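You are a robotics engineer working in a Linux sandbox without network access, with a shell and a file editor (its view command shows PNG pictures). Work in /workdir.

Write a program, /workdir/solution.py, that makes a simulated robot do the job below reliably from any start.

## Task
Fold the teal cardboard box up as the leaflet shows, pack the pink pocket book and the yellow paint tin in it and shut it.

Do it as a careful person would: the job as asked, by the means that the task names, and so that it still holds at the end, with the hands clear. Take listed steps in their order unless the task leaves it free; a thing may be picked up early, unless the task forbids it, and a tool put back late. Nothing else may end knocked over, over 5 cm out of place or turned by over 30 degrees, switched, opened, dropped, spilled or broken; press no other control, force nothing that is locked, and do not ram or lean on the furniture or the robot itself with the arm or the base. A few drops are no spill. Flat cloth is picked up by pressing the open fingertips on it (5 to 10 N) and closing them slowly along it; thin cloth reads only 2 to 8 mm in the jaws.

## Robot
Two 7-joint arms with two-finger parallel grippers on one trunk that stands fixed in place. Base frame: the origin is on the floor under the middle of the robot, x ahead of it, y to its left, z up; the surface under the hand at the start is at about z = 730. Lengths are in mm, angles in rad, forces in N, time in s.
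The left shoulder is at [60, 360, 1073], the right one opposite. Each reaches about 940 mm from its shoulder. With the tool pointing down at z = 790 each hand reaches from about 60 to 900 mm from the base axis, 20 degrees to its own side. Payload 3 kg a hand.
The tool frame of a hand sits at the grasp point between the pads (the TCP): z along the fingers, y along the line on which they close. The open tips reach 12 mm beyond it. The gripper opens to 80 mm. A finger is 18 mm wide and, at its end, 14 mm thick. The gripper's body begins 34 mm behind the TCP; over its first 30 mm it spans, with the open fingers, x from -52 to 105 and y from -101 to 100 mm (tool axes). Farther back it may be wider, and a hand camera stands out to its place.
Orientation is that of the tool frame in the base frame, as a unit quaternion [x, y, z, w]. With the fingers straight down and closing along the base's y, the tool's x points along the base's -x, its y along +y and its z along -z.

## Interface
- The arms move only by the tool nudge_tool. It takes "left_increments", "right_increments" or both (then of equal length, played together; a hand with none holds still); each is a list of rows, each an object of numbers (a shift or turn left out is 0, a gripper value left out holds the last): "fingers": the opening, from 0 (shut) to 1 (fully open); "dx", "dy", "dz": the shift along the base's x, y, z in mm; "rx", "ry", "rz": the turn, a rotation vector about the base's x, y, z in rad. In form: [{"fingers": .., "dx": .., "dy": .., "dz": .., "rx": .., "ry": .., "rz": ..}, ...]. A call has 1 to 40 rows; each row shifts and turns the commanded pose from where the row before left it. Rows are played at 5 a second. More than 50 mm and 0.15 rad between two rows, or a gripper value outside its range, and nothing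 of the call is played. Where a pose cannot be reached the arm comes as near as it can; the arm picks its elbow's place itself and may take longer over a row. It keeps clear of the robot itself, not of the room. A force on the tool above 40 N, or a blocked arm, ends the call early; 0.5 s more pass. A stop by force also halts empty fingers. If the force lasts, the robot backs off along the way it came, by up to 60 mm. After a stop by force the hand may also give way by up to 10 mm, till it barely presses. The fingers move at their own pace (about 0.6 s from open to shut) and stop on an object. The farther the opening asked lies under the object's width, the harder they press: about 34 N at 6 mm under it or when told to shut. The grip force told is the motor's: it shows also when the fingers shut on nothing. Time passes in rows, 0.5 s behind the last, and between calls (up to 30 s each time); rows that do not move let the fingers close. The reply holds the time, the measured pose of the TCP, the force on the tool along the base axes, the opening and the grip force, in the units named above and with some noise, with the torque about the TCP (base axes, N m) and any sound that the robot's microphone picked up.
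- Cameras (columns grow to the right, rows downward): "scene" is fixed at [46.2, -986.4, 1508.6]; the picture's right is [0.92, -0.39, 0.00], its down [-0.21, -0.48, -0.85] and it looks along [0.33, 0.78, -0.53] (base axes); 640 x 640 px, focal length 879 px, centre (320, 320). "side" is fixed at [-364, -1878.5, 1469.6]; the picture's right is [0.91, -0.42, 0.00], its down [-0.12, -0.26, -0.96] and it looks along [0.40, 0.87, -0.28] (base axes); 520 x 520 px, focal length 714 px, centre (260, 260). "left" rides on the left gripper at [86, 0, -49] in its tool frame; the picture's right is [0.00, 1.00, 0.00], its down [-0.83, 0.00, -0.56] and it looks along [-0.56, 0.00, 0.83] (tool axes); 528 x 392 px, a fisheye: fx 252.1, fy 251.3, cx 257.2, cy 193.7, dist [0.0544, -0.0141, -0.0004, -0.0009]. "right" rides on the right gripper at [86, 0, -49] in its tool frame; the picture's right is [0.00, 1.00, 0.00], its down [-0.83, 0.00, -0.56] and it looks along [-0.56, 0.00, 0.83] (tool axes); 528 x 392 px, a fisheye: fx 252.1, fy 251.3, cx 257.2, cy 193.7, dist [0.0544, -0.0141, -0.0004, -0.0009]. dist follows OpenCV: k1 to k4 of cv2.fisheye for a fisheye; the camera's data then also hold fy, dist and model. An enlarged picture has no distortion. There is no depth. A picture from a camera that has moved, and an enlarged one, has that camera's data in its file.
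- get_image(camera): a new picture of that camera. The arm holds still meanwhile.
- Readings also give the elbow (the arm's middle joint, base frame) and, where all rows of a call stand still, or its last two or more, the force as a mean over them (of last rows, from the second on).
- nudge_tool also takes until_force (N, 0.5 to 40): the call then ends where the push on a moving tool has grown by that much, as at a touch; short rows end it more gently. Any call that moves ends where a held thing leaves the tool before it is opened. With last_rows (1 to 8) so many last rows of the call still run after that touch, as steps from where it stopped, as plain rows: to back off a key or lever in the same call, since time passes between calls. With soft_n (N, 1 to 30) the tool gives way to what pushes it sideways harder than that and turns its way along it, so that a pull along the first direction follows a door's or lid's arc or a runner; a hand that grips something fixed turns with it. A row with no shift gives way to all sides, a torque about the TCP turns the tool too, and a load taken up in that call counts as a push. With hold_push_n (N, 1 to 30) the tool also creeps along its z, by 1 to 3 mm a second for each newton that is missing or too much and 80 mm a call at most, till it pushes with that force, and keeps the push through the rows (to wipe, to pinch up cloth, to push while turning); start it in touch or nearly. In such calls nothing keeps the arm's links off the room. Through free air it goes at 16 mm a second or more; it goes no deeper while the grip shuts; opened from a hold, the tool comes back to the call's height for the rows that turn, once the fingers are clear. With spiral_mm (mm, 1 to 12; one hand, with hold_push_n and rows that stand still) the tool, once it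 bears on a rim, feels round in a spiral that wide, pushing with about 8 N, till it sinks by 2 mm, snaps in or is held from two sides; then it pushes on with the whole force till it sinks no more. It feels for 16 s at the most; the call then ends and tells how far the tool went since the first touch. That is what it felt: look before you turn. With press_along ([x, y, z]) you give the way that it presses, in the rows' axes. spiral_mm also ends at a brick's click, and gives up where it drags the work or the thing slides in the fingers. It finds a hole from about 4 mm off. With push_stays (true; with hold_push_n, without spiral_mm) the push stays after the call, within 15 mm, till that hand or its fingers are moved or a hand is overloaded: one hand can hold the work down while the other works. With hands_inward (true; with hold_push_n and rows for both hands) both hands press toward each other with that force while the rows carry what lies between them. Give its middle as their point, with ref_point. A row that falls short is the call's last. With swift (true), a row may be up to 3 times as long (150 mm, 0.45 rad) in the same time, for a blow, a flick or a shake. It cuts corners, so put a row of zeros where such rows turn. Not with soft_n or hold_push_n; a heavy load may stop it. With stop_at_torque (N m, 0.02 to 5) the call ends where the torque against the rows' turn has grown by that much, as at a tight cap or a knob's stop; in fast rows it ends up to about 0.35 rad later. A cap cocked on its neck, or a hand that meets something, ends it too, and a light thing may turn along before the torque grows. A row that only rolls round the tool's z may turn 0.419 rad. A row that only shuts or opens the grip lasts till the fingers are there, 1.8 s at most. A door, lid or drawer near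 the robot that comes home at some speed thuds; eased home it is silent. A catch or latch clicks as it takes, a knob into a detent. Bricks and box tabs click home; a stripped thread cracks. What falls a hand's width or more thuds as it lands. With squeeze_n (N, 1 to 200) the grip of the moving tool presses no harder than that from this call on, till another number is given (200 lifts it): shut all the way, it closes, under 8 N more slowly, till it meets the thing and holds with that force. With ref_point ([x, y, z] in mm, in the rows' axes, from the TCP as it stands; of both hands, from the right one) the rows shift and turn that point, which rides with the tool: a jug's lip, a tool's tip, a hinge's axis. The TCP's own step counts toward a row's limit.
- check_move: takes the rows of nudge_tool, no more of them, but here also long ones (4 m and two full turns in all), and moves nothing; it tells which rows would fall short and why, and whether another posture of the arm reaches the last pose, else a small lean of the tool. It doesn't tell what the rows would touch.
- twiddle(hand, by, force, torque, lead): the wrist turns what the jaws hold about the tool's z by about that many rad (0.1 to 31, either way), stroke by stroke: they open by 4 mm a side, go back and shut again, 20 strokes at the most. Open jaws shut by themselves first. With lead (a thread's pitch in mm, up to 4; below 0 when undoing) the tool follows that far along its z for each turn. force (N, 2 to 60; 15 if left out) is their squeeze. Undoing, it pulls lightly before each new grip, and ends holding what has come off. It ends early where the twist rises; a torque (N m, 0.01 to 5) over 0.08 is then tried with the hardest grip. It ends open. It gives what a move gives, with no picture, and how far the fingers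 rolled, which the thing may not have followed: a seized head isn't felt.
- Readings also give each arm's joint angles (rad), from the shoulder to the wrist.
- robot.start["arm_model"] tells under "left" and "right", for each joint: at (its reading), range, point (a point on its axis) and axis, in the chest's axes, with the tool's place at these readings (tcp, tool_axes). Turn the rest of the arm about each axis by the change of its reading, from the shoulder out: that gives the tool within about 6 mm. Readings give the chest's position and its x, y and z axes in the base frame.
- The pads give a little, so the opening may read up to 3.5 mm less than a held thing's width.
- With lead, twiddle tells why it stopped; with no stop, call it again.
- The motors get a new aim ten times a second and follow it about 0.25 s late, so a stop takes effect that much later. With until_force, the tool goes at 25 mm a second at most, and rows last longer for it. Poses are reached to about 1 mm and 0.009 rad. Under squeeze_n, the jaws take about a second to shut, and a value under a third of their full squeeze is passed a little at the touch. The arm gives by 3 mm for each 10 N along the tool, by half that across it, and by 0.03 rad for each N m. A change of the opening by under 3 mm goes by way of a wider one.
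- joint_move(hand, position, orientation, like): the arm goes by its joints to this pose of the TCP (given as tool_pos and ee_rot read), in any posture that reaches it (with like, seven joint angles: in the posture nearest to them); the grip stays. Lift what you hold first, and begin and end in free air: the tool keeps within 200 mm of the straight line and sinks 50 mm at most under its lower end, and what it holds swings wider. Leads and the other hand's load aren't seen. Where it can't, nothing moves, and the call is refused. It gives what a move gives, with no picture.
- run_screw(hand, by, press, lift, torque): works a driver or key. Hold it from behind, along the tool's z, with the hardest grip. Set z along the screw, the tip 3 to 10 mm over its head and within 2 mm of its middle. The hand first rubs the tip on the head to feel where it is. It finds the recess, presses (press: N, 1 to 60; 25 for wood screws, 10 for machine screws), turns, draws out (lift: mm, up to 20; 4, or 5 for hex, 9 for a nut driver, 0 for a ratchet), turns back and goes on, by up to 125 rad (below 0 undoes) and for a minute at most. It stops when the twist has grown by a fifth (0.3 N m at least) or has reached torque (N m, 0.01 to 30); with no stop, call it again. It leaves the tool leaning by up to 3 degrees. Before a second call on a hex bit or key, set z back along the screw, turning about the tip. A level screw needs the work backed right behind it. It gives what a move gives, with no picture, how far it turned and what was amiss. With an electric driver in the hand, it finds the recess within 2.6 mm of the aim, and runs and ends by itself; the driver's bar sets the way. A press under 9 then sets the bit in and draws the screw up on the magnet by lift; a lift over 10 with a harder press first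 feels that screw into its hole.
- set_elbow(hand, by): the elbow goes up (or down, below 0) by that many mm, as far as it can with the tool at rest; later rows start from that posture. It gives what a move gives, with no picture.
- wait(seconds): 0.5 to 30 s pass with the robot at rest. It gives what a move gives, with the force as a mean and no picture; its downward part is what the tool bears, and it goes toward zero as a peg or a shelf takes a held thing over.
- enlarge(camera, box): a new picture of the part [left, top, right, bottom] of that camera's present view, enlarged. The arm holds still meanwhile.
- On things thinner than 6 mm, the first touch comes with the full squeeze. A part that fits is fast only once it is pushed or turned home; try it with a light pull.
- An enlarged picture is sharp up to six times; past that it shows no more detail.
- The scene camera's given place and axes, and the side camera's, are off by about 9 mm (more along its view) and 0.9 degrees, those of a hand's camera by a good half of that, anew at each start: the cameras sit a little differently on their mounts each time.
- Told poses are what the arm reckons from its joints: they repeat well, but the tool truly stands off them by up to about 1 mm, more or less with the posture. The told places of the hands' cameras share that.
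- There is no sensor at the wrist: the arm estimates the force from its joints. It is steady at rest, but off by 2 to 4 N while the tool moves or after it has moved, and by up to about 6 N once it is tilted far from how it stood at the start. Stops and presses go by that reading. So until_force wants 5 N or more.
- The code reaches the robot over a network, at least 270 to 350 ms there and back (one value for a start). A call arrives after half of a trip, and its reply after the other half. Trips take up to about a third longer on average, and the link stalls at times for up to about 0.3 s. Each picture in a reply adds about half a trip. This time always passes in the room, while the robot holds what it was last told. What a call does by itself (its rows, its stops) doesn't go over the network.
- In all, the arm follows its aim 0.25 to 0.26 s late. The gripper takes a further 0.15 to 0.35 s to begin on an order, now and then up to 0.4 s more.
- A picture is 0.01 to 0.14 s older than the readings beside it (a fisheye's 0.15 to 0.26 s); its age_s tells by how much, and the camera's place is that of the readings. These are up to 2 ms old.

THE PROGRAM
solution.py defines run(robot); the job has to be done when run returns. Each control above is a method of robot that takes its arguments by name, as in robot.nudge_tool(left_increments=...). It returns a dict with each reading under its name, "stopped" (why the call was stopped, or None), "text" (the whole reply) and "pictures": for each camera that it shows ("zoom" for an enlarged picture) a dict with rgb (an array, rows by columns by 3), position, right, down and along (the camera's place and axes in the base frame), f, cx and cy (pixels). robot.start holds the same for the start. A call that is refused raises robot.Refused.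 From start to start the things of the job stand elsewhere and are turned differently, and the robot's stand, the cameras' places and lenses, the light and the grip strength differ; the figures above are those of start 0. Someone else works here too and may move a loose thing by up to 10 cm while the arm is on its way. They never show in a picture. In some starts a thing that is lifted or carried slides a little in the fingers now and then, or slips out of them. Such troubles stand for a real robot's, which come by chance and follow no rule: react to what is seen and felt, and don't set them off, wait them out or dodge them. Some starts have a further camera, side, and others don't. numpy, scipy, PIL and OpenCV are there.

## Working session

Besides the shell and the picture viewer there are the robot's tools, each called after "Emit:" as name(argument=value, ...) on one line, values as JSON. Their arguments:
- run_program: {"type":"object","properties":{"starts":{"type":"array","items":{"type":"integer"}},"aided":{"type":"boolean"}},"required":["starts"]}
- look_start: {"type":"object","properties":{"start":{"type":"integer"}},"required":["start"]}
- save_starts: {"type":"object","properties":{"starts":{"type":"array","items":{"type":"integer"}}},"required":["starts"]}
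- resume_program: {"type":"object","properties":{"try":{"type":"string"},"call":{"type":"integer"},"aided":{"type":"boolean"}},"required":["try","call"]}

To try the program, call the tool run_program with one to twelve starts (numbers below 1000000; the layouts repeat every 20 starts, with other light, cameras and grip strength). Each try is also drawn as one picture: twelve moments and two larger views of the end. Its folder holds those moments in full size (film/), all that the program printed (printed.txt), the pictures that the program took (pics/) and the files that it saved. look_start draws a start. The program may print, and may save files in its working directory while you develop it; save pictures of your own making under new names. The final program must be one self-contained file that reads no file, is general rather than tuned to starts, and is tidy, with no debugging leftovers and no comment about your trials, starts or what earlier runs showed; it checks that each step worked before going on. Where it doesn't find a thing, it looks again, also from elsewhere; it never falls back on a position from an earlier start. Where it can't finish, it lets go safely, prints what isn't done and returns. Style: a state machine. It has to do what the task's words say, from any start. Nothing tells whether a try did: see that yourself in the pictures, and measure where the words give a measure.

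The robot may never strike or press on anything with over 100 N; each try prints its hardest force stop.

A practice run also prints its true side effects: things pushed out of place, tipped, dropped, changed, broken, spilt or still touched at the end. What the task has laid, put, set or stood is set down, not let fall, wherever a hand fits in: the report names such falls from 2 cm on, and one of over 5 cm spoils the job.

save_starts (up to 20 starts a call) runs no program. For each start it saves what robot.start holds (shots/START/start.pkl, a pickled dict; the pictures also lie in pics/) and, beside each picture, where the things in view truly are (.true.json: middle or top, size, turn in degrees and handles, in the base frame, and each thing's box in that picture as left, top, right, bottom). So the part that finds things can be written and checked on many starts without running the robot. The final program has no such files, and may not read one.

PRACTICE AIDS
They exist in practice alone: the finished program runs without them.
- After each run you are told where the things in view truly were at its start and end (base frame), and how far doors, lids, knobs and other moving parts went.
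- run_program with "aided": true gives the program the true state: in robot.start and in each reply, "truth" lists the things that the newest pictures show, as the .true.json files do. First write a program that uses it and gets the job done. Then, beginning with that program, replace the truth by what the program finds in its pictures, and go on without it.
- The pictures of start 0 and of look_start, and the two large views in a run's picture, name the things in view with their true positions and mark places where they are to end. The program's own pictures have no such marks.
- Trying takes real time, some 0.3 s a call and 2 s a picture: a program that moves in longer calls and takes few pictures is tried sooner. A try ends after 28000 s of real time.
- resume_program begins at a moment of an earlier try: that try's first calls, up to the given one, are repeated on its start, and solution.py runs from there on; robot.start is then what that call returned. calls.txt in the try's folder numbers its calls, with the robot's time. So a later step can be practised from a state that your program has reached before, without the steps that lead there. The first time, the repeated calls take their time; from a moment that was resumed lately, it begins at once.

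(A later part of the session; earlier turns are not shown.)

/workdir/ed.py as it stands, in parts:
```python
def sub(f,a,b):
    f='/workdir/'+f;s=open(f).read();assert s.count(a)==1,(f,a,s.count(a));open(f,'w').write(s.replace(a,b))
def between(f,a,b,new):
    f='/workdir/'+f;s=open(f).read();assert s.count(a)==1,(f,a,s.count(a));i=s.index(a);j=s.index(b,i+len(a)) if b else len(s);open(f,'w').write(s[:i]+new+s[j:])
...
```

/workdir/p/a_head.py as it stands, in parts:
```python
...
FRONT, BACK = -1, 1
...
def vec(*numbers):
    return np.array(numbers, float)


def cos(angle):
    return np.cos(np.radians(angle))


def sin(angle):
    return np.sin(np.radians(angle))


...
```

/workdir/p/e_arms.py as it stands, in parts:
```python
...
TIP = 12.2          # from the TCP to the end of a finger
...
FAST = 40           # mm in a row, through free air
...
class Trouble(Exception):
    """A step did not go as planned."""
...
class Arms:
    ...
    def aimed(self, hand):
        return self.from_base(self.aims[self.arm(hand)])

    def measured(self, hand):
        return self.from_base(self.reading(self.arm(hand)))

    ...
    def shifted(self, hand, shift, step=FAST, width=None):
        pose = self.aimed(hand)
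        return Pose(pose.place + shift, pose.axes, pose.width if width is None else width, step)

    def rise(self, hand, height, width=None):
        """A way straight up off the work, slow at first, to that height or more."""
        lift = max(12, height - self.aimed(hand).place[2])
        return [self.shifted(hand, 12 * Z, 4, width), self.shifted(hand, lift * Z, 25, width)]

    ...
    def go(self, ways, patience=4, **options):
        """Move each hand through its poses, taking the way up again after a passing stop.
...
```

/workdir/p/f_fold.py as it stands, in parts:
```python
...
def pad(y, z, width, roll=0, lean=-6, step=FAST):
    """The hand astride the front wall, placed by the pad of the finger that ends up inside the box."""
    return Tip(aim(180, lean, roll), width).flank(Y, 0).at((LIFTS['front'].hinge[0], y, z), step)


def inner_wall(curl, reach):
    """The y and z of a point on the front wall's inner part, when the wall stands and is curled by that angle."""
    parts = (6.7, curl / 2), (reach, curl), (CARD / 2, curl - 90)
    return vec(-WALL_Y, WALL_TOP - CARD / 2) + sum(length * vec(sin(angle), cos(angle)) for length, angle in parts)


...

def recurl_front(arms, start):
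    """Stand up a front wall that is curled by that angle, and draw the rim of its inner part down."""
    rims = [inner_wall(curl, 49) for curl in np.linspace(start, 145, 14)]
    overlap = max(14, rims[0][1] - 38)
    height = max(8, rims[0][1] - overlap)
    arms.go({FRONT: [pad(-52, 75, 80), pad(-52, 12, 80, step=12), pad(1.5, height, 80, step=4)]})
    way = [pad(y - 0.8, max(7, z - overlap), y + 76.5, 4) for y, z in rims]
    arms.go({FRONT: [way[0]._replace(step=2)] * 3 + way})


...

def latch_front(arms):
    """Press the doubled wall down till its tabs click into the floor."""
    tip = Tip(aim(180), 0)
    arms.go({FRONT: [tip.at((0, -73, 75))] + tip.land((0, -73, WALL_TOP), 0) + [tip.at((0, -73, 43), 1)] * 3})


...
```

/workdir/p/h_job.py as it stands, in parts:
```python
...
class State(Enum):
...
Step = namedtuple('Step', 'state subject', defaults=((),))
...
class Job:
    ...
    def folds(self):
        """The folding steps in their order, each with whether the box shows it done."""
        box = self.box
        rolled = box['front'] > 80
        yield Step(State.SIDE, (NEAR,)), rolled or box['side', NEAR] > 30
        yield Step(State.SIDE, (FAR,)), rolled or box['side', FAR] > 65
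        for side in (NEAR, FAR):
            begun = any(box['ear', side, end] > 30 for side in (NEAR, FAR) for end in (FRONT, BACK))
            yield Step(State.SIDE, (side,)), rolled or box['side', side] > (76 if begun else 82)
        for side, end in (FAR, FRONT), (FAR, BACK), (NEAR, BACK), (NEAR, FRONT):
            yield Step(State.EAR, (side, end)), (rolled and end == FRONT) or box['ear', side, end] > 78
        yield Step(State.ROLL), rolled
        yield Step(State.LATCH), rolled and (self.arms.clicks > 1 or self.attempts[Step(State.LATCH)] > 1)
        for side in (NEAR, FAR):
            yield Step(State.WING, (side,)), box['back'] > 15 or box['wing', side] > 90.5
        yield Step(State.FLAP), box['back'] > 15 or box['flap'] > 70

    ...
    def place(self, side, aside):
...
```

```bash
cd /workdir && sed -n 261,800p p/h_job.py; cat dev.py
```

```text
            self.expect([panel], 46 if side == NEAR else 76, range(0, 90, 6))
            crease.fold(start, *((96, 0) if side == NEAR else (140, 8)))

    def ear(self, side, end):
        poses = {end: ear_finger(side, end, -15, 62, 8), -end: wall_grip(-end, side, 62, 32)}
        self.approach(poses, 34 + 4 * side, 34 - 4 * side)
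        grip_wall(self.arms, -end, side)
        fold_ear(self.arms, side, end, self.top(('ear', side, end), 155, 86))

    def roll(self):
        crease, _ = self.crease('front', 30, 22, top=45, preloads=(3.5, 6))
        self.outcomes = [ROLLED] + UNROLLED
        curl = self.box['top'] + self.box['inner']
        if curl < 55:
            curl_front(self.arms, crease, self.box['front'])
        else:
            recurl_front(self.arms, curl)
        pinch_front(self.arms)

    def latch(self):
        self.approach({FRONT: Tip(aim(180), 0).at((0, -73, 90))}, 30, 22)
        self.outcomes = [ROLLED] + UNROLLED
        latch_front(self.arms)

    def wing(self, side):
        crease, start = self.crease(('wing', side))
        crease.fold(start, self.top(('wing', side), 163, 94), 6)

    def flap(self):
        crease, start = self.crease('flap', 30, 38)
        crease.tip = Tip(aim(180, 6, 6), AJAR).flank(-Y)
        crease.fold(start, self.top('flap', 135, 78), 6)

    def shut(self):
        arms, brace = self.arms, Tip(abreast(FRONT, 18), 78, MIDDLE)
        hover = wing_grip(0, 26, 74) if self.box['back'] < 15 else Pose(vec(18, 290, 210), abreast(BACK, 0), 30)
        self.approach({FRONT: brace.at((96, -80, 85)), BACK: hover}, 30, 38)
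        arms.go({FRONT: brace.land((96, -75.2, WALL_TOP + 1), 7)})
        self.expect(LID, (88, 93), [(back, lid) for back in range(0, 91, 4) for lid in (0, 45)]
                    + [(back, lid) for back in (55, 70, 88) for lid in range(30, 91, 3)])
        if self.box['back'] < 15:
            lift_lid(arms)
        swing_lid(arms)
        tuck_flap(arms)

    # ---- packing

    def neighbour(self, item):
        """Points that cover the other item."""
        other = TIN if item is BOOK else BOOK
        return footprint(other, self.spots[other]) if self.spots[other] else np.empty((0, 3))

    def sight(self, item):
        """Look for the item with the left hand's camera, noting the other item too if it shows."""
        view = self.arms.view(LEFT)
        for thing in (BOOK, TIN):
            spot = locate(view, thing, self.table)
            if spot and np.isfinite(self.box.cast(spot.place + 10 * Z, -Z[None])[0]):
                spot = locate(view, thing, self.table, CARD)
            if thing is item or spot and spot.whole:
                self.spots[thing] = spot
        return self.spots[item]

    def search(self, item):
        """Look down from over the place where the item was last seen, then from over the rest of the table."""
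        arms, table, spot = self.arms, self.table, self.spots[item]
        if arms.frame is not ROOM:
            arms.frame = ROOM
            arms.splay(LEFT, -5)
            self.stand({RIGHT: Pose(vec(330, -225, 400), aim(180, 12), 80)})
        places = [(table.near + x, y) for x in (150, 330) for y in (table.left, 150, -50)]
        for attempt in range(9):
            x, y = spot.place[:2] + (20 * (attempt % 3), 0) if spot else places[attempt % len(places)]
            place = vec(max(x, 440), min(y + 60, table.left - 170), self.headroom() + 100)
            self.stand({LEFT: Pose(place, SIDEWAYS, 80)})
            spot = self.sight(item)
            if spot and spot.whole:
                return spot
        raise Trouble('it is not in view')

    def find(self, item):
        spot = self.search(item)
        if not self.folded():
            return in_the_way(item, spot, work_pose(self.box, self.table)) and Step(State.SLIDE, (item,))
        if in_slot(item, spot, self.box):
            self.packed.add(item)
            return TIN not in self.packed and Step(State.FIND, (TIN,))
        near = in_box(spot, self.box) and not askew(spot, self.box)
        handy = graspable(item, spot, self.box, self.table, self.neighbour(item))
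        return Step(State.CARRY if handy and not near else State.SLIDE, (item,))

    def close_in(self, item, tip):
        """Hover over the item and measure it from there. Gives None if it has been moved meanwhile."""
        before = self.spots[item]
        self.stand({LEFT: tip.at(ROOM.from_base(before.place) + 66 * Z, width=80)})
        spot = self.sight(item)
        stayed = spot and spot.whole and np.linalg.norm(spot.place - before.place) < 12
        return spot if stayed and abs(wrap(spot.yaw - before.yaw, 180)) < 8 else None

    def slide(self, item):
        arms, box = self.arms, self.box
        tip = Tip(aim(270, np.interp(reach(self.spots[item].place), (220, 310), (20, 4))), AJAR).flank(X)
        if spot := self.close_in(item, tip):
            if in_box(spot, box) and self.folded():
                goal = berth(box, (LANDINGS if askew(spot, box) else SLOTS)[item])
            else:
                goal = free_spot(item, spot, work_pose(box, self.table), self.table, self.neighbour(item))
            arms.go({LEFT: tip.land(ROOM.from_base(spot.place) + item.height * Z, 4)})
            self.spots[item] = goal
            arms.go({LEFT: dragging(arms.aimed(LEFT), (goal.place - spot.place) / CLING)})
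        return Step(State.FIND, (item,))

    def carry(self, item):
        arms, spot = self.arms, self.spots[item]
        camera = bearing(spot.place, spot.yaw)
        if spot := self.close_in(item, Tip(aim(camera), 0)):
            tip = Tip(aim(camera + wrap(spot.yaw - camera, 180)), 0)
            place, opening = ROOM.from_base(spot.place), item.width + 16
            grip, lifted = place + GRIP_HEIGHT * Z, vec(*place[:2], CARRY_HEIGHT + GRIP_HEIGHT)
            arms.go({LEFT: [tip.at(grip + 25 * Z, 8, opening), tip.at(grip, 6, opening)] + [tip.at(grip)] * 4})
            if not holds(arms, LEFT, item):
                raise Trouble('it is not between the fingers')
            try:
                arms.go({LEFT: [tip.at(lifted, 12)]})
                self.stow(item)
            except Trouble:
                if holds(arms, LEFT, item):
                    arms.go({LEFT: arms.rise(LEFT, lifted[2] + TIP) + [tip.at(lifted, 25)]})
                    set_down(arms, LEFT, item, tip, place)
                raise
        return Step(State.FIND, (item,))

    def stow(self, item):
        """Set the held item down in the box, and push it on to its place if the fingers had no room there."""
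        arms, box = self.arms, self.box
        tip = Tip(aim(180 + wrap(box['yaw'], 180)), 0)

        def inside(y, height=0):
            return ROOM.from_base(berth(box, y).place) + height * Z

        if holds(arms, LEFT, item):
            arms.go({LEFT: [tip.at(inside(LANDINGS[item], CARRY_HEIGHT + GRIP_HEIGHT - CARD), 25)]})
        if not holds(arms, LEFT, item):
            raise Trouble('it slipped out of the fingers')
        self.confirm()
        set_down(arms, LEFT, item, tip, inside(LANDINGS[item]))
        self.spots[item] = berth(box, SLOTS[item])
        if LANDINGS[item] != SLOTS[item]:
            tip, behind = Tip(tip.axes, AJAR).flank(-box.axes[:, 1]), LANDINGS[item] + item.width / 2 + 8
            arms.go({LEFT: [tip.at(inside(behind, 50), 10), tip.at(inside(behind, GRIP_HEIGHT), 8),
                            tip.at(inside(SLOTS[item] + item.width / 2, GRIP_HEIGHT), 3),
                            tip.at(inside(behind, GRIP_HEIGHT), 10)]})


def run(robot):
    Job(robot).run()


# ================================================================ development harness
import pickle,base64,time,traceback,builtins
np.set_printoptions(precision=1,suppress=True,linewidth=220)
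LOG=open('log.txt','w');TRACE=open('trace.pkl','wb');STATES=open('states.pkl','wb')
def log(*a): builtins.print(*a,file=LOG,flush=True)
def print(*a): log('!!',*a)
def short(n): return n[:2] if isinstance(n,str) else n[0][0]+''.join('NF'[(n[1]+1)//2])+(''.join('fb'[(n[2]+1)//2]) if len(n)>2 else '')
def truebox(T):
    T={k.replace('teal cardboard box','').strip() or 'box':v for k,v in T.items()}
    if 'box' not in T: return None
    b=T['box'];M={'left side':(-81.5,0),'right side':(81.5,0),'front wall':(0,-76.6),'back wall':(0,76.7)}
    if abs(T.get('back wall',{}).get('now',9))<2:
        M['lid']=(0,124.6)
        if abs(T.get('lid',{}).get('now',9))<2: M['lid flap']=(0,267.6)
    if abs(T.get('front wall',{}).get('now',9))<1: M['wall top']=(0,-124.6);M['inner wall']=(0,-131.3)
    a=np.array([0j]+[complex(*M[k]) for k in M if k in T]);q=np.array([complex(*b['centre'][:2])]+[complex(*T[k]['pivot'][:2]) for k in M if k in T])
    e=np.sum((q-q.mean())*np.conj(a-a.mean()))+3000*np.exp(1j*np.radians(b['yaw']));e/=abs(e);o=q.mean()-e*a.mean()
    st={'x':o.real,'y':o.imag,'yaw':np.degrees(np.angle(e))};m=1 if e.real>0 else -1
    N={'front wall':'front','wall top':'top','inner wall':'inner','back wall':'back','lid':'lid','lid flap':'flap'}
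    for w,s in(('left',-m),('right',m)): N.update({w+' side':('side',s),w+' front ear':('ear',s,-1),w+' back ear':('ear',s,1),w+' lid wing':('wing',s)})
    for k,n in N.items():
        if k in T: st[n]=T[k]['now']
    st['tilt']=b['tilt'];st['z']=b['centre'][2]-731
    return st
class Halt(BaseException): pass
class Spy:
    def __init__(s,robot):
        s.robot=robot;s.start=robot.start;s.Refused=robot.Refused;s.n=N0;s.T={};s.tb={};s.shown={};s.job=None;s.note(robot.start)
    def note(s,r):
        T={t['name']:t for t in r.get('truth',[])};s.T.update(T);s.tb.update(truebox(T) or {})
    def __getattr__(s,name):
        def call(**k):
            r=getattr(s.robot,name)(**k);s.n+=1;s.note(r);A=s.job.arms
            pickle.dump((name,k,{**{a:b for a,b in r.items() if a!='pictures'},'n':s.n}),TRACE);TRACE.flush()
            if name in('nudge_tool','wait','set_elbow','joint_move'):
                A.readings.update(r);o='  %d'%s.n
                for h in(FRONT,BACK):
                    if k.get('hand')==A.arm(h): o+=' JM %s %s dq %.2f t%.0f'%(k['hand'],vec(*r[k['hand']+'_joint angles']),np.abs(vec(*k['like'])-r[k['hand']+'_joint angles']).max(),r['clock'])
                    if A.arm(h)+'_increments' in k or np.abs(A.force(h)).max()>5:
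                        o+=' %s%s e%s F%s w%.0f'%('fb'[h>0],np.round(A.measured(h).place).astype(int),A.measured(h).place-A.aimed(h).place,np.round(A.force(h)).astype(int),A.measured(h).width)
                ch={n:v for n,v in s.tb.items() if abs(v-s.shown.get(n,0))>.9};s.shown.update(ch)
                ex=[l for l in r['text'].split('\n') if not l.startswith(('left_','right_','left joints','right joints','clock','chest','head','stops so','hardest','taken'))]
                log(re.sub(r'\[ +','[',re.sub(r'(?<=\S)  +',' ',o)),'|',*['%s=%.0f'%(short(n),v) for n,v in ch.items()],*['## '+l[:170] for l in ex if l])
            return r
        return call
def plain(o):
    if isinstance(o,Item): return ('@item',o.name)
    if isinstance(o,State): return ('@state',o.name)
    if isinstance(o,Box): return ('@box',o.state)
    if isinstance(o,tuple) and hasattr(o,'_fields'): return ('@nt',type(o).__name__,tuple(map(plain,o)))
    if isinstance(o,dict): return type(o)({plain(k):plain(v) for k,v in o.items()})
    if isinstance(o,(list,tuple,set)): return type(o)(map(plain,o))
    return o
def unplain(o):
    if isinstance(o,tuple) and o and isinstance(o[0],str) and o[0][0]=='@':
        return {'@item':lambda:BOOK if o[1]==BOOK.name else TIN,'@state':lambda:State[o[1]],'@box':lambda:Box(o[1]),'@nt':lambda:globals()[o[1]](*map(unplain,o[2]))}[o[0]]()
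    if isinstance(o,dict): return type(o)({unplain(k):unplain(v) for k,v in o.items()})
    if isinstance(o,(list,tuple,set)): return type(o)(map(unplain,o))
    return o
_fit=fit_box
def fit_box(views,box,doubt,*a,**k):
    t=time.process_time();b,share=_fit(views,box,doubt,*a,**k)
    log('    fit %d share %.2f moved %.1f (%.1fs)'%(len(doubt),share,distance(b,box),time.process_time()-t));return b,share
_stray=stray_card
def stray_card(*a):
    s=_stray(*a)
    if s>600: log('!! stray',s)
    return s
def snap(job,tag,cam='scene',at=(0,0,20),half=150):
    from PIL import Image
    A=job.arms;c=A.call('get_image',camera=cam)['pictures'][cam];d=job.box.to_base(vec(*at))-c['position'];z=d@c['along']
    k=half*c['f']/z;W=c['rgb'].shape[1];u=np.clip(d@c['right']/z*c['f']+c['cx'],k,W-k);v=np.clip(d@c['down']/z*c['f']+c['cy'],k,W-k)
    Image.fromarray(A.call('enlarge',camera=cam,box=[int(u-k),int(v-k),int(u+k),int(v+k)])['pictures']['zoom']['rgb']).save('s%03d_%s.png'%(A.robot.n,tag))
def run(robot):
    global JOB
    spy=Spy(robot);step=Step(State.SURVEY)
    if SAVED:
        step,J,A=unplain(pickle.loads(base64.b64decode(SAVED)));spy.start={**A['readings'],**robot.start}
    JOB=job=spy.job=Job(spy)
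    if SAVED: vars(job).update(J);vars(job.arms).update(A);job.attempts[step]-=1
    def wrapped(state):
        f=getattr(job,state.name.lower())
        def g(*a):
            A={k:v for k,v in vars(job.arms).items() if k!='robot'};A['readings']={k:v for k,v in A['readings'].items() if k not in('pictures','truth')}
            pickle.dump((spy.n,plain((Step(state,a),{k:v for k,v in vars(job).items() if k!='arms' and not callable(v)},A))),STATES);STATES.flush()
            log('== %d t=%.0f %s %s'%(spy.n,job.arms.readings['clock'],state.name,[getattr(x,'name',x) for x in a] or ''))
            if state.name in UNTIL or (state.name not in('INSPECT','FIND') and job.attempts[Step(state,a)]>LIMIT+2*(state.name in('SIDE','SLIDE','PLACE'))): raise Halt
            r=f(*a);b=job.box
            if state.name in('INSPECT','SURVEY'):
                T=spy.tb
                log('   seen',*['%s=%.1f'%(short(n),v)+('(%+.1f)'%wrap(v-T[n]) if n in T and abs(wrap(v-T[n]))>(.6 if n in('x','y','yaw') else 1.5) else '') for n,v in b.state.items() if v or abs(T.get(n,0))>2],'elb',np.round(vec(*job.arms.readings['left_elbow'])[1]),np.round(vec(*job.arms.readings['right_elbow'])[1]))
                if state.name=='SURVEY': log('   table',vec(*job.table[:4]),'goal',work_pose(b,job.table).origin,[(s and (s.place[:2],round(s.yaw),s.whole)) for s in job.spots.values()])
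            if state.name=='FIND':
                s=job.spots[a[0]];t=spy.T.get({BOOK:'pink ',TIN:'yellow '}[a[0]]+a[0].name)
                log('   spot',s.place,'in box',b.from_base(s.place),'yaw %.1f'%wrap(s.yaw-b['yaw'],180),t and ('err',s.place[:2]-t['centre'][:2],round(wrap(s.yaw-t['yaw'],180),1),t['tilt']))
            return r
        setattr(job,state.name.lower(),g)
    for state in State:
        if state is not State.DONE: wrapped(state)
    try:
        if 'experiment' in globals(): experiment(job)
        else: job.run(step)
    except Halt: log('halted')
    except Exception: log(traceback.format_exc())
```

```bash
cd /workdir && cat build.py s.sh c.sh f.sh ed.py; ls; ls runs | tail -20; python3 build.py from=073_start15:135 until=WING,PLACE,FLAP
```

```text
"""build.py [final] [from=RUN:CALL] [until=STATE,..] [limit=n] [x=file]"""
import sys,glob,pickle,base64
o=dict(a.split('=') if '=' in a else (a,1) for a in sys.argv[1:])
s=''.join(open(f).read() for f in sorted(glob.glob('/workdir/p/*.py')))
if 'final' not in o:
    saved=None;n=0
    if 'from' in o:
        d,n=o['from'].split(':');n=int(n);f=open(glob.glob('/workdir/runs/%s*'%d if '_' not in d else '/workdir/runs/'+d)[0]+'/states.pkl','rb')
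        try:
            while True:
                k,st=pickle.load(f)
                if k==n: saved=base64.b64encode(pickle.dumps(st)).decode()
        except EOFError: pass
        assert saved
    s+='\nSAVED=%r\nN0=%d\nUNTIL=%r\nLIMIT=%s\n'%(saved,n,o.get('until','').split(','),o.get('limit',9))+open('/workdir/dev.py').read()
    if 'x' in o: s+=open('/workdir/src/%s.py'%o['x']).read()
open('/workdir/solution.py','w').write(s);compile(s,'solution.py','exec')
#!/bin/bash
# s.sh RUNGLOB [fromcall] : terse summary of the logs
cd /workdir; for d in runs/$1*; do echo -n "#### ${d#runs/} $(tail -1 $d/calls.txt | cut -d' ' -f1-2):"; grep -E '^==|^!!|##|^   (seen|table|spot)|^halted|Error|^  File' $d/log.txt | python3 -c "
import sys,re
last={};n=0;N=int('${2:-0}')
for l in sys.stdin:
    l=l.rstrip()
    if l.startswith('=='): n=int(l.split()[1])
    if l.startswith('   seen'):
        o=[]
        for k,v,e in re.findall(r'(\w+)=(-?[\d.]+)(\([^)]*\))?',l):
            if e and (abs(float(e[1:-1]))<(2.5 if k in('x','y') else 1 if k=='ya' else 8 if float(v)==0 else 4) or k in('to','in')): e=''
            if e or abs(float(v)-last.get(k,0))>(8 if k[0]=='e' else 5) and k not in('to','in'): o.append('%s%.0f%s'%('' if not e and k[0] in'ew' else k,float(v),e))
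            last[k]=float(v)
        if n>=N and o: print('>'+','.join(o),end='')
    elif n<N or 'INSPECT' in l: pass
    elif l.startswith('=='): print(' '+re.sub(r' t=\d+|[][,\x27 ]|None|pocket|paint','',l[3:].replace('-1','-').replace('[1','[+').replace(' 1]','+')).strip(),end='')
    elif '##' in l:
        m=re.search(r'limit at (\d+)',l)
        print('{%s}'%(m[1]+'N' if m else 'left' if 'left the tool' in l else 'touch' if 'as much' in l else 'c'*l.count('click') if 'click' in l else l.split()[0]+l[l.index('##')+2:][:130]),end='')
    elif l.startswith('   spot'):
        m=re.search(r'in box \[(.*?)\] yaw (\S+)',l);print('(%.0f,%.0f,%.0f)'%(*map(float,m[1].split()[:2]),float(m[2])),end='')
    elif l.startswith('   table'): pass
    else: print(' '+l[:150].replace('. Looking again.',''),end='')
print()"; done
#!/bin/bash
# c.sh RUN from to : the log between two calls
cd /workdir; awk -v a=$2 -v b=$3 '/^  [0-9]/{n=$1} n>=a && n<=b' runs/$1/log.txt | cut -c1-${W:-230}
#!/bin/bash
# f.sh RUN a b : per-call log, FRONT hand only
cd /workdir; W=400 ./c.sh $1 $2 $3 | grep -E '^  [0-9]|^==|^!!' | sed -E 's/stopped in row/row/; s/the force on the tool passed its limit//; s/ b\[[^|]*\|/ |/; s/; the comm.*//; s/\(the read.*//; s/\((left|right) hand\)//' | cut -c1-150
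def sub(f,a,b):
    f='/workdir/'+f;s=open(f).read();assert s.count(a)==1,(f,a,s.count(a));open(f,'w').write(s.replace(a,b))
def between(f,a,b,new):
    f='/workdir/'+f;s=open(f).read();assert s.count(a)==1,(f,a,s.count(a));i=s.index(a);j=s.index(b,i+len(a)) if b else len(s);open(f,'w').write(s[:i]+new+s[j:])
A,B,C,D,E,F,G,H=['p/%s.py'%n for n in 'a_head b_box c_view d_room e_arms f_fold g_pack h_job'.split()]
bak
build.py
c.sh
clear.py
dev.py
ed.py
elb.py
f.sh
gaps.py
kin.py
l.sh
last.sh
m.sh
mk.sh
ml.py
mm.sh
mock.py
mont.py
off.py
opt.py
opts.py
p
pics
runs
s.sh
shots
solution.py
src
start0
sw.sh
sw2.py
swivel.py
swlib.py
tmp
066_start16
067_start16
068_start0
068_start16
069_start0
069_start16
070_start0
070_start16
071_start13
071_start14
071_start19
071_start2
072_start2
073_start12
073_start14
073_start15
073_start18
073_start3
073_start7
074_start15
```

Emit:
resume_program(try="073_start15", call=135, aided=true)

```text
start 15: the program ran to its end; ended at 366 s after 29 calls; force stops 3, the hardest at 40 N; side effects: none; picture: runs/075_start15/film.png
truly, at the start (base frame, mm): teal cardboard box middle [454.0, 91.0, 731.0], turned -168.0 degrees; pink pocket book middle [503.0, 390.0, 740.0], turned -37.0 degrees; teal cardboard box inside top [455.0, 89.0, 733.0], turned -168.0 degrees; yellow paint tin middle [690.0, 389.0, 739.0], turned -134.0 degrees; teal cardboard box left back ear middle [579.0, 16.0, 731.0], turned to 0.0 degrees (shut 90.0, open 0.0); teal cardboard box back wall middle [476.0, -8.0, 731.0], turned to -0.0 degrees (shut 90.0, open 0.0); teal cardboard box left lid wing middle [590.0, -83.0, 731.0], turned to 0.0 degrees (shut 90.0, open 0.0); teal cardboard box inner wall middle [421.0, 242.0, 731.0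], turned to 0.0 degrees (shut 90.0, open 0.0); teal cardboard box lid middle [496.0, -101.0, 731.0], turned to 0.0 degrees (shut 90.0, open 0.0); teal cardboard box left side middle [557.0, 114.0, 731.0], turned to -0.0 degrees (shut 90.0, open 0.0); teal cardboard box wall top middle [427.0, 216.0, 731.0], turned to -0.0 degrees (shut 90.0, open 0.0); teal cardboard box right back ear middle [373.0, -30.0, 731.0], turned to 0.0 degrees (shut 90.0, open 0.0); teal cardboard box left front ear middle [535.0, 214.0, 731.0], turned to -0.0 degrees (shut 90.0, open 0.0); teal cardboard box front wall middle [433.0, 189.0, 731.0], turned to -0.0 degrees (shut 90.0, open 0.0); teal cardboard box right lid wing middle [404.0, -124.0, 731.0], turned to 0.0 degrees (shut 90.0, open 0.0); teal cardboard box lid flap middle [516.0, -190.0, 731.0], turned to 0.0 degrees (shut 90.0, open 0.0)
truly, at the end (base frame, mm): teal cardboard box middle [479.0, 21.0, 732.0], turned -178.0 degrees; pink pocket book middle [503.0, 390.0, 740.0], turned -37.0 degrees; teal cardboard box inside top [479.0, 20.0, 733.0], turned -178.0 degrees; yellow paint tin middle [690.0, 389.0, 739.0], turned -134.0 degrees; teal cardboard box wall top middle [477.0, 95.0, 780.0], turned to 81.9 degrees (shut 90.0, open 0.0); teal cardboard box front wall middle [477.0, 98.0, 756.0], turned to 89.4 degrees (shut 90.0, open 0.0); teal cardboard box inner wall middle [477.0, 91.0, 757.0], turned to 97.1 degrees (shut 90.0, open 0.0); teal cardboard box left front ear middle [530.0, 96.0, 756.0], turned to 89.6 degrees (shut 90.0, open 0.0); teal cardboard box right front ear middle [425.0, 93.0, 756.0], turned to 89.6 degrees (shut 90.0, open 0.0); teal cardboard box lid middle [485.0, -175.0, 731.0],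 turned to 0.1 degrees (shut 90.0, open 0.0); teal cardboard box left back ear middle [537.0, -52.0, 756.0], turned to 84.9 degrees (shut 90.0, open 0.0); teal cardboard box back wall middle [482.0, -79.0, 732.0], turned to -0.1 degrees (shut 90.0, open 0.0); teal cardboard box right back ear middle [427.0, -56.0, 756.0], turned to 84.9 degrees (shut 90.0, open 0.0); teal cardboard box left lid wing middle [581.0, -175.0, 732.0], turned to 0.3 degrees (shut 90.0, open 0.0); teal cardboard box right lid wing middle [390.0, -181.0, 732.0], turned to 0.2 degrees (shut 90.0, open 0.0); teal cardboard box left side middle [561.0, 24.0, 756.0], turned to 88.9 degrees (shut 90.0, open 0.0)
truly, parts that move: teal cardboard box left back ear turns from 90 (shut) to 0 (open) degrees: 0 at the start, -15.6 to 85.8 on the way, 84.9 at the end; teal cardboard box back wall turns from 90 (shut) to 0 (open) degrees: -0 at the start, -0.2 to 0.4 on the way, -0.1 at the end; teal cardboard box left lid wing turns from 90 (shut) to 0 (open) degrees: 0 at the start, 0 to 0.3 on the way, 0.3 at the end; teal cardboard box inner wall turns from 90 (shut) to 0 (open) degrees: 0 at the start, 0 to 108.9 on the way, 97.1 at the end; teal cardboard box lid turns from 90 (shut) to 0 (open) degrees: 0 at the start, -0.1 to 0.1 on the way, 0.1 at the end; teal cardboard box left side turns from 90 (shut) to 0 (open) degrees: -0 at the start, -0 to 143.3 on the way, 88.9 at the end; teal cardboard box wall top turns from 90 (shut) to 0 (open) degrees: -0 at the start, -0 to 97.7 on the way, 81.9 at the end; teal cardboard box right back ear turns from 90 (shut) to 0 (open) degrees: 0 at the start, -13.2 to 86 on the way, 84.9 at the end
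```

```bash
cd /workdir && ./f.sh 075_start15 135 170; echo; ./f.sh 073_start15 140 166; echo; ./f.sh 074_start15 164 200
```

```text
  136 JM right [0.6 0.1 -0.1 2.5 0. 0.6 -1.1] dq 0.04 t299 | x=481 y=23 ya=-179 eFf=85 eFb=86 eNf=86 eNb=86 z=1
  137 f[-34 -200 76] e[0.8 0.2 -0. ] F[0 0 -1] w7 | sF=86 sN=85
  140 | z=0
  141 f[-35 -201 14] e[-0.2 -0.2 2.3] F[3 -2 5] w6 |
  142 f[-35 -196 14] e[-0.3 -3.5 0.3] F[4 -11 2] w5 |
  143 f[-35 -163 85] e[-0.4 -0.8 1. ] F[1 -5 2] w6 | fr=26 to=22 in=14
  144 f[-35 -200 51] e[-0.3 0.9 0.6] F[0 0 1] w7 | fr=8 to=7 in=1
  145 f[-35 -121 102] e[-0.4 0.2 0.5] F[0 -3 2] w52 | fr=77 to=17 in=8 eFf=88 eNf=88
  146 f[-35 -64 38] e[-0.2 2. 2.3] F[0 0 -2] w28 | fr=90 to=97 in=45 eFf=90 eNf=90 sF=90 sN=90 ## row 19 : the held thing left the tool
  147 f[-35 -65 37] e[0.4 1.1 1.9] F[1 2 2] w28 | in=46
  148 | y=24
  149 f[-41 -66 25] e[0.7 0.7 3.8] F[0 -1 -2] w32 | x=478 y=26 in=55 z=1 ## row 7 : the held thing left the tool
  150 f[-41 -67 22] e[0.7 -0. 1.2] F[3 0 2] w32 | in=57 z=0
  151 f[-42 -65 23] e[0.3 0.3 0.7] F[2 -2 4] w28 | y=23 to=93 in=66
  152 f[-41 -67 24] e[0.5 -0.2 1.3] F[0 -1 2] w24 | fr=88 to=77 in=87 sF=88 sN=88 ## row 2 : the held thing left the tool
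  153 f[-42 -67 23] e[0.4 0. 0.6] F[0 -2 1] w27 | to=80 in=81 z=1
  154 f[-42 -68 24] e[0. 0.5 0.3] F[1 0 0] w19 | y=19 fr=90 to=70 in=108 z=0 ## row 2 : the held thing left the tool
  155 f[-42 -68 24] e[0.1 0.5 0.4] F[2 0 0] w19 |
  156 f[-42 -71 26] e[-0.4 0.2 -0.1] F[1 -1 0] w15 |
  157 f[-42 -72 27] e[0.4 0.5 0.1] F[0 -1 0] w12 | y=22 z=1
  158 f[-41 -73 21] e[1.1 0.3 4.5] F[-2 0 9] w10 | z=0
  159 f[-41 -72 24] e[0.7 1. 7.6] F[-5 -2 18] w9 | x=479 to=81 in=99 eNb=85 z=1 ## heard: click, click
  160 f[-42 -73 18] e[-0.1 -0.2 0.2] F[0 -2 0] w60 | in=97
== 160 t=360 INSPECT 
  161 |
  162 f[490 -150 170] e[0.2 0.2 0.3] F[0 1 0] w80 |
== 164 t=365 PLACE [-1, 154]

  140 | z=0
  141 f[-35 -201 14] e[-0.3 -0. 2.1] F[-1 -1 6] w7 |
  142 f[-36 -196 14] e[-0.9 -3.6 0.4] F[1 -10 2] w5 |
  143 f[-36 -163 84] e[-0.9 -0.9 0.6] F[-1 -3 1] w6 | fr=26 to=23 in=14
  144 f[-35 -200 51] e[-0.2 0.7 0.4] F[2 0 0] w7 | fr=6 to=6 in=-1
  145 f[-35 -72 70] e[-0.2 1.4 1.8] F[3 -1 1] w52 | fr=89 to=71 in=13 eFf=95 sN=86 eNf=95
  146 f[-36 -65 37] e[-0.6 2.2 1.6] F[-1 1 5] w29 | to=97 in=46 sF=90 eFf=90 sN=90 eNf=90
  147 | y=24 in=47
  148 f[-42 -66 21] e[0.3 0.7 -0.3] F[1 -2 -1] w33 | x=479 y=26 to=94 in=61 ti=1 z=2
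  149 f[-41 -65 23] e[0.6 0.6 1.2] F[2 -2 0] w31 | y=23 to=90 in=67 sF=89 z=1 sN=89 ## row 2 : the held thing left the tool
  150 f[-42 -65 22] e[0.4 -0.1 0.3] F[2 -2 2] w27 | y=22 to=91 in=71 ti=0
  151 f[-42 -67 23] e[-0.2 0.4 1.7] F[1 0 1] w24 | to=76 in=88 eNb=85 z=0 ## row 2 : the held thing left the tool
  152 f[-41 -67 22] e[0.7 -0.1 0.2] F[1 -2 1] w23 | to=80 in=86
  153 f[-42 -69 22] e[0.3 -0.1 0.6] F[1 0 2] w18 | to=75 in=95 z=1
  154 f[-41 -71 20] e[0.6 -0.6 -0.2] F[1 0 0] w15 | x=481 to=70 in=108 eFb=85
  155 f[-42 -73 20] e[0.5 -0.4 0.2] F[1 0 1] w11 | y=23 z=0
  156 f[-41 -73 20] e[0.8 0.3 0.2] F[0 -1 2] w9 | to=71 z=1
  157 f[-41 -73 20] e[0.8 0.2 0.4] F[1 0 1] w9 | ya=-178 ba=-1 ti=1 z=2
  158 f[-41 -73 20] e[0.9 0.3 0.4] F[0 -1 4] w9 | ti=2 z=3
  159 f[-41 -73 20] e[0.8 -0. 0.2] F[1 -1 0] w9 | ba=-0 ti=0 z=1
== 159 t=350 INSPECT 
  160 | y=32 fr=88 to=70 in=84 z=0
  161 | x=478 y=36 in=82 ba=1 li=1 ti=10 z=42
  162 f[491 -149 170] e[0.8 1. 0.1] F[0 1 -1] w80 | x=483 y=41 ya=179 fr=52 to=54 in=62 li=-0 sF=86 eFf=86 ti=0 z=0 eNf=86
== 164 t=357 ROLL 
  165 JM left [0. 0.1 0.4 2.5 -0.1 0.6 -1.1] dq 0.01 t360 |
  166 f[-35 -200 77] e[0. 0.3 1. ] F[0 -2 0] w6 | sN=86

  165 JM left [0. 0.1 0.4 2.5 -0.1 0.6 -1.1] dq 0.01 t359 | x=483 y=41 ya=179 fr=52 to=54 in=62 sF=86 eFf=86 eFb=85 eNf=86 eNb=85
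  166 f[-36 -200 76] e[-0.6 0.3 0.1] F[0 0 1] w6 | sN=86
  169 |
  170 f[-37 -43 33] e[-1.8 -4.5 -1.3] F[-2 -13 -1] w80 | fr=83 to=52 in=59 eFf=89 eNf=89
  171 f[-37 -58 21] e[-1.7 1. 0.2] F[1 4 2] w39 | y=38 fr=88 to=35 in=105
  172 | to=39 in=104 ba=-2 ti=4 z=6
  173 f[-43 -68 21] e[-1.3 -0.6 -0.4] F[0 0 -1] w46 | x=478 y=44 fr=72 to=52 in=61 ba=0 eFf=87 eNf=87 ti=0 z=1 ## row 5 : the held thing left the tool
  174 f[-42 -67 21] e[-0.5 0.4 -0.1] F[0 -1 -1] w32 | y=35 fr=69 in=62 sN=87
  175 f[-42 -65 22] e[-0.5 -0.1 -0.3] F[-1 -1 -1] w29 | y=31 fr=70 to=29 in=87 ba=-2 li=-1 ti=3 z=6
  176 f[-43 -67 22] e[-0.7 0.2 -0.2] F[1 1 0] w27 | to=19 in=98 ti=6 z=10
  177 f[-43 -69 24] e[-0.5 -0.3 -0.3] F[-1 0 0] w27 | y=33 ti=7 z=13
  178 f[-42 -70 25] e[-0.4 0.3 -0.4] F[1 -1 0] w27 | y=34 sF=87 ti=9 z=17
  179 f[-42 -72 27] e[-0.2 0.2 0.2] F[1 1 0] w27 | y=36 ti=11 z=22
  180 f[-42 -73 20] e[0.2 0.3 3.8] F[-1 -1 8] w28 | x=479 fr=69 to=28 in=90 z=15
  181 f[-42 -73 20] e[-0.4 0.2 3.4] F[-3 -1 8] w28 | fr=68 to=29 in=89 ti=10 z=14 sN=88
  182 f[-42 -73 19] e[-0.4 0.5 3.1] F[-1 -4 11] w28 | sF=88 z=13
  183 f[-43 -73 19] e[-0.6 0.1 0.9] F[2 0 1] w60 | x=477 fr=58 to=45 in=74 ba=-0 li=0 ti=0 z=1
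== 183 t=413 INSPECT 
  184 | fr=52 in=62 sF=86 eFf=86 eNf=86 sN=85
  185 f[490 -150 170] e[-0.5 0. -0.3] F[0 0 0] w80 |
== 187 t=418 ROLL 
```

```bash
cd /workdir && cat > tmp/e1.py <<'EOF'
from ed import *
between(F,'def recurl_front','def latch_front','''def recurl_front(arms, wall, start):
    """Stand up a front wall that is curled already with the outer finger, and lead it on with the inner one."""
    def astride(y, z, width, roll, step=FAST):
        return pad(y + width * cos(roll), z + width * sin(roll), width, -roll, step=step)

    def curling(curl, gap=0):
        y, z = inner_wall(curl, 34) + (0, gap)
        span = vec(y + 78.5, max(0, z - 40))
        return -78.5, min(z, 40), np.linalg.norm(span), np.degrees(np.arctan2(span[1], span[0]))

    def rising(angle, height=0, step=4):
        return astride(-78.5 - 48 * cos(angle), 48 * sin(angle) - 8 + height, 80, curling(start, 5)[3], step)

    arms.go({FRONT: [rising(wall - 12, 50, FAST), rising(wall - 12, 0, 12)]
             + [rising(angle) for angle in np.linspace(wall - 6, 90, 8)]})
    y, z, width, roll = curling(start, 5)
    arms.go({FRONT: [astride(y, z, between, roll) for between in [*np.linspace(76, width, 10), width, width]]})
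    arms.go({FRONT: [astride(*curling(curl), 2) for curl in np.linspace(start + 10, 150, 3)]})


def pinch_front(arms):
    """Close the front wall's two parts on the ears, and stroke them down till the tabs click."""
    arms.go({BACK: arms.rise(BACK, 75) + [arms.shifted(BACK, (120, 30, 70))]})
    arms.go({FRONT: [pad(-50, min(16, arms.aimed(FRONT).place[2] - TIP), 34, 4, 0, 3), pad(-53, 7, 32, 8, 0, 3)]})
    high, low, clicks = pad(-68.3, 15, 9.7, 0, 0, 3), pad(-68.3, 4, 9.7, 0, 0, 1), arms.clicks
    try:
        for width, roll, height in (27, 8, 8), (23, 6.5, 9), (19, 5, 11), (15, 3, 13), (11, 1, 15):
            arms.go({FRONT: [pad(-78 + width - 18 * sin(roll), height, width, roll, 0)] * 2})
            if arms.measured(FRONT).width > width + 7:
                raise Trouble('its inner part has caught')
        for squeeze in 8, 12, 16:
            if arms.clicks == clicks:
                arms.go({FRONT: [arms.shifted(FRONT, 0, width=12)] * 3 + [high._replace(width=12)]
                         + [high._replace(width=0)] * 4 + [low._replace(width=0)]}, squeeze_n=squeeze)
    finally:
        widths = arms.measured(FRONT).width + vec(3, 7, 15, 30, 50, 50)
        arms.go({FRONT: [arms.shifted(FRONT, 2 * Z, width=width) for width in widths]}, squeeze_n=200)


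''')
sub(H,"if curl < 55:","if curl < 70:")
sub(H,"recurl_front(self.arms, curl)","recurl_front(self.arms, self.box['front'], curl)")
sub(H,"rolled and (self.arms.clicks > 1 or self.attempts[Step(State.LATCH)] > 1)","rolled and self.attempts[Step(State.LATCH)] > (self.arms.clicks < 2)")
EOF
PYTHONPATH=. python3 tmp/e1.py && python3 build.py from=073_start15:164 until=WING,PLACE,FLAP limit=2
```

```text
(no output)
```

Emit:
resume_program(try="073_start15", call=164, aided=true)

```text
start 15: the program ran to its end; ended at 439 s after 32 calls; force stops 0; side effects: none; picture: runs/076_start15/film.png
truly, at the start (base frame, mm): teal cardboard box middle [454.0, 91.0, 731.0], turned -168.0 degrees; pink pocket book middle [503.0, 390.0, 740.0], turned -37.0 degrees; teal cardboard box inside top [455.0, 89.0, 733.0], turned -168.0 degrees; yellow paint tin middle [690.0, 389.0, 739.0], turned -134.0 degrees; teal cardboard box left back ear middle [579.0, 16.0, 731.0], turned to 0.0 degrees (shut 90.0, open 0.0); teal cardboard box back wall middle [476.0, -8.0, 731.0], turned to -0.0 degrees (shut 90.0, open 0.0); teal cardboard box left lid wing middle [590.0, -83.0, 731.0], turned to 0.0 degrees (shut 90.0, open 0.0); teal cardboard box inner wall middle [421.0, 242.0, 731.0], turned to 0.0 degrees (shut 90.0, open 0.0); teal cardboard box lid middle [496.0, -101.0, 731.0], turned to 0.0 degrees (shut 90.0, open 0.0); teal cardboard box left side middle [557.0, 114.0, 731.0], turned to -0.0 degrees (shut 90.0, open 0.0); teal cardboard box wall top middle [427.0, 216.0, 731.0], turned to -0.0 degrees (shut 90.0, open 0.0); teal cardboard box right back ear middle [373.0, -30.0, 731.0], turned to 0.0 degrees (shut 90.0, open 0.0); teal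 cardboard box left front ear middle [535.0, 214.0, 731.0], turned to -0.0 degrees (shut 90.0, open 0.0); teal cardboard box front wall middle [433.0, 189.0, 731.0], turned to -0.0 degrees (shut 90.0, open 0.0); teal cardboard box right lid wing middle [404.0, -124.0, 731.0], turned to 0.0 degrees (shut 90.0, open 0.0); teal cardboard box lid flap middle [516.0, -190.0, 731.0], turned to 0.0 degrees (shut 90.0, open 0.0)
truly, at the end (base frame, mm): teal cardboard box middle [480.0, 40.0, 732.0], turned 179.0 degrees; pink pocket book middle [503.0, 390.0, 740.0], turned -37.0 degrees; teal cardboard box inside top [480.0, 38.0, 733.0], turned 179.0 degrees; yellow paint tin middle [690.0, 389.0, 739.0], turned -134.0 degrees; teal cardboard box wall top middle [482.0, 113.0, 780.0], turned to 83.3 degrees (shut 90.0, open 0.0); teal cardboard box front wall middle [482.0, 116.0, 756.0], turned to 89.4 degrees (shut 90.0, open 0.0); teal cardboard box inner wall middle [481.0, 109.0, 757.0], turned to 95.7 degrees (shut 90.0, open 0.0); teal cardboard box left front ear middle [534.0, 112.0, 756.0], turned to 89.6 degrees (shut 90.0, open 0.0); teal cardboard box right front ear middle [429.0, 114.0, 756.0], turned to 89.6 degrees (shut 90.0, open 0.0); teal cardboard box lid middle [478.0, -157.0, 731.0], turned to 0.0 degrees (shut 90.0, open 0.0); teal cardboard box left back ear middle [534.0, -37.0, 756.0], turned to 84.5 degrees (shut 90.0, open 0.0); teal cardboard box left lid wing middle [573.0, -161.0, 732.0], turned to 0.3 degrees (shut 90.0, open 0.0); teal cardboard box back wall middle [479.0, -61.0, 732.0], turned to -0.0 degrees (shut 90.0, open 0.0); teal cardboard box right back ear middle [424.0, -35.0, 756.0], turned to 84.5 degrees (shut 90.0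, open 0.0); teal cardboard box lid flap middle [476.0, -248.0, 732.0], turned to 0.1 degrees (shut 90.0, open 0.0); teal cardboard box left side middle [562.0, 38.0, 756.0], turned to 88.9 degrees (shut 90.0, open 0.0)
truly, parts that move: teal cardboard box left back ear turns from 90 (shut) to 0 (open) degrees: 0 at the start, 0 to 84.8 on the way, 84.5 at the end; teal cardboard box back wall turns from 90 (shut) to 0 (open) degrees: -0 at the start, -0.2 to 0.9 on the way, -0 at the end; teal cardboard box left lid wing turns from 90 (shut) to 0 (open) degrees: 0 at the start, 0 to 0.3 on the way, 0.3 at the end; teal cardboard box inner wall turns from 90 (shut) to 0 (open) degrees: 0 at the start, 0 to 108.3 on the way, 95.7 at the end; teal cardboard box lid turns from 90 (shut) to 0 (open) degrees: 0 at the start, -0.1 to 0.3 on the way, 0 at the end; teal cardboard box left side turns from 90 (shut) to 0 (open) degrees: -0 at the start, -0 to 88.9 on the way, 88.9 at the end; teal cardboard box wall top turns from 90 (shut) to 0 (open) degrees: -0 at the start, -0 to 83.3 on the way, 83.3 at the end; teal cardboard box right back ear turns from 90 (shut) to 0 (open) degrees: 0 at the start, 0 to 84.8 on the way, 84.5 at the end
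```

```bash
cd /workdir && ./f.sh 076_start15 164 220
```

```text
  165 JM left [0. 0.1 0.4 2.5 -0.1 0.6 -1.1] dq 0.01 t359 | x=483 y=41 ya=179 fr=52 to=54 in=62 sF=86 eFf=86 eFb=85 eNf=86 eNb=85
  166 f[-36 -200 76] e[-0.5 0.3 -0. ] F[0 0 1] w6 | sN=86
  169 |
  170 f[-35 -41 59] e[-0.5 -0.2 0.4] F[-1 -3 0] w80 | fr=89 to=51 in=59 eFf=91 eNf=92
  171 f[-36 -60 56] e[-0.8 0.4 0.7] F[2 -4 0] w40 | sF=85
  172 f[-36 -66 36] e[-0.5 -0.4 0.8] F[0 -3 3] w26 | to=66 in=85 sF=87 eFf=90 eNf=90 sN=87
  173 | x=482 y=40 fr=88 to=68 in=83
  174 f[-43 -67 22] e[-0.6 0.3 0.8] F[1 0 0] w31 | x=479 y=44 to=70 in=88 ti=1 z=2
  175 f[-42 -65 23] e[0.2 0.1 0.8] F[0 1 0] w31 | x=480 y=42
  176 f[-42 -67 23] e[-0.5 0.3 0.4] F[0 1 1] w22 | y=40 to=73 in=94 ti=0 z=1
  177 f[-42 -69 25] e[-0.4 0. 0.9] F[2 1 1] w18 | y=41 fr=89 to=74 in=96 sF=88 ti=1 z=2 sN=88
  178 f[-42 -71 26] e[-0.3 -0.1 0.8] F[2 -1 -1] w18 | y=42 to=71 in=97 ti=0 z=1
  179 f[-42 -72 28] e[0. 0.4 0.9] F[1 -1 0] w12 | y=41 fr=90 to=69 in=106
  180 f[-41 -72 21] e[0.9 0.9 4.5] F[-2 -1 7] w14 | to=71 in=103 z=0
  181 f[-42 -73 21] e[-0.3 0.4 4.4] F[-2 -3 8] w10 | x=479 to=70 in=108
  182 f[-42 -72 24] e[0.4 1. 8.3] F[-4 -3 17] w9 | y=40 to=80 in=100 z=1 ## heard: click, click
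  183 f[-43 -73 19] e[-1.1 0.4 0.6] F[0 0 1] w59 |
== 183 t=415 INSPECT 
  184 |
  185 f[490 -150 171] e[0.5 0.5 1.4] F[0 1 -1] w80 |
== 187 t=420 LATCH 
  188 f[0 -73 104] e[-0.5 0.4 1.7] F[0 -1 2] w0 |
  191 f[-1 -71 63] e[-0.6 1.8 8.2] F[-5 -1 16] w0 | x=480 to=82 in=97 z=0
== 191 t=430 INSPECT 
  192 | to=83 in=96 z=1
  193 |
  194 f[491 -149 172] e[0.6 0.8 1.5] F[0 0 0] w80 |
== 196 t=438 PLACE [-1, 154]
```

```bash
cd /workdir && cat tmp/t5.py off.py; ls shots | head -30; ls runs/073_start3 runs/073_start3/pics | head -30
```

```text
exec(open('/workdir/off.py').read())
ims=[]
for run,n in(('073_start3',273),('073_start12',387)):
    V,S=runviews(run);n=min(k for k in V if k>=n);v=V[n]();T=Table(*S[-1][1][1]['table'][2]);print(n,T[:4],locate(v,TIN,T,3))
    t=v.T['yellow paint tin'];P=vec(*t['centre'][:2],752)+lattice(np.arange(-90,90,.5),np.arange(-70,70,.5));c=v.colours(P)
    m=TIN.colour(*c)&v.sees(P,margin=0);im=np.moveaxis(c,0,-1);ims+=[np.clip(im*1.5,0,255),np.dstack([m*255]*3)]
Image.fromarray(np.hstack(ims).astype('u1')).save('/workdir/tmp/a.png')
"""offline helpers"""
import pickle,glob,time,sys,os
sys.path.insert(0,"/workdir")
from PIL import Image
for f in('a_head','b_box','c_view','d_room'): exec(compile(open('/workdir/p/%s.py'%f).read(),f,'exec'))
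np.set_printoptions(precision=2,suppress=True,linewidth=200)
Pose=namedtuple('Pose','place axes width')
def mkview(h,pic,r,mount=np.zeros(6)):
    return View(h,pic,Pose(vec(*r[h+'_tool_pos']),Rotation.from_quat(r[h+'_ee_rot']).as_matrix(),r[h+'_width']),mount)
def truebox(T):
    T={k.replace('teal cardboard box','').strip() or 'box':v for k,v in T.items()}
    b=T['box'];M={'left side':(-81.5,0),'right side':(81.5,0),'front wall':(0,-76.6),'back wall':(0,76.7)}
    if abs(T.get('back wall',{}).get('now',9))<2:
        M['lid']=(0,124.6)
        if abs(T.get('lid',{}).get('now',9))<2: M['lid flap']=(0,267.6)
    if abs(T.get('front wall',{}).get('now',9))<1: M['wall top']=(0,-124.6);M['inner wall']=(0,-131.3)
    a=np.array([0j]+[complex(*M[k]) for k in M if k in T]);q=np.array([complex(*b['centre'][:2])]+[complex(*T[k]['pivot'][:2]) for k in M if k in T])
    e=np.sum((q-q.mean())*np.conj(a-a.mean()))+3000*np.exp(1j*np.radians(b['yaw']));e/=abs(e);o=q.mean()-e*a.mean()
    st={'x':o.real,'y':o.imag,'yaw':np.degrees(np.angle(e))};m=1 if e.real>0 else -1
    N={'front wall':'front','wall top':'top','inner wall':'inner','back wall':'back','lid':'lid','lid flap':'flap'}
    for w,s in(('left',-m),('right',m)): N.update({w+' side':('side',s),w+' front ear':('ear',s,-1),w+' back ear':('ear',s,1),w+' lid wing':('wing',s)})
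    for k,n in N.items():
        if k in T: st[n]=T[k]['now']
    return st
def draw(views,box,outs,name='tmp/a.png',cols=3,k=1.2):
    ims=[]
    for v,o in zip(views,outs):
        im=cv2.resize(np.clip(v.picture['rgb']*1.4,0,255).astype('u1'),None,fx=k,fy=k,interpolation=cv2.INTER_CUBIC)
        e=o.errors(box.frames())
        for t,n,x in zip(o.targets,o.normals,e):
            a=(t+.5)*k-.5;cv2.line(im,tuple((a*16).astype(int)),tuple(((a+n*x*10)*16).astype(int)),(255,0,0) if abs(x)>1.2 else (255,255,0),1,cv2.LINE_AA,4)
        ims.append(im)
    while len(ims)%cols: ims.append(ims[0]*0)
    Image.fromarray(np.vstack([np.hstack(ims[i:i+cols]) for i in range(0,len(ims),cols)])).save('/workdir/'+name)
import json,kin
def runviews(run):
    """call number -> view, and the states"""
    d='/workdir/runs/'+run;V={};r={};T={};S=[]
    f=open(d+'/states.pkl','rb')
    try:
        while True: S.append(pickle.load(f))
    except EOFError: pass
    M=S[-1][1][2]['mounts'];r=dict(S[0][1][2]['readings'])
    files=sorted(glob.glob(d+'/pics/*_left.png')+glob.glob(d+'/pics/*_right.png'));tr=kin.load(d)
    k=sum(1 for n,a,x in tr if n=='get_image' and a['camera'] in('left','right'));files=files[len(files)-k:]
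    for n,a,x in tr:
        r={**r,**x};T={**T,**{t['name']:t for t in x.get('truth',[])}}
        if n=='get_image' and a['camera'] in('left','right'):
            def mk(f=files.pop(0),h=a['camera'],r=r,T=T):
                p={k:np.array(v) if isinstance(v,list) else v for k,v in json.load(open(f[:-3]+'json')).items()};p['rgb']=np.array(Image.open(f).convert('RGB'))
                v=mkview(h,p,r,M[h]);v.T=T;v.file=f;return v
            V[x['n']]=mk
    return V,S
0
1
10
11
12
13
14
15
16
17
18
19
2
3
4
5
6
7
8
9
runs/073_start3:
calls.txt
film
film.png
log.txt
pics
printed.txt
solution.py
states.pkl
trace.pkl

runs/073_start3/pics:
000_left.json
000_left.png
000_right.json
000_right.png
000_scene.json
000_scene.png
000_side.json
000_side.png
002_right.json
002_right.png
003_left.json
003_left.png
006_right.json
006_right.png
007_left.json
007_left.png
009_left.json
009_left.png
```

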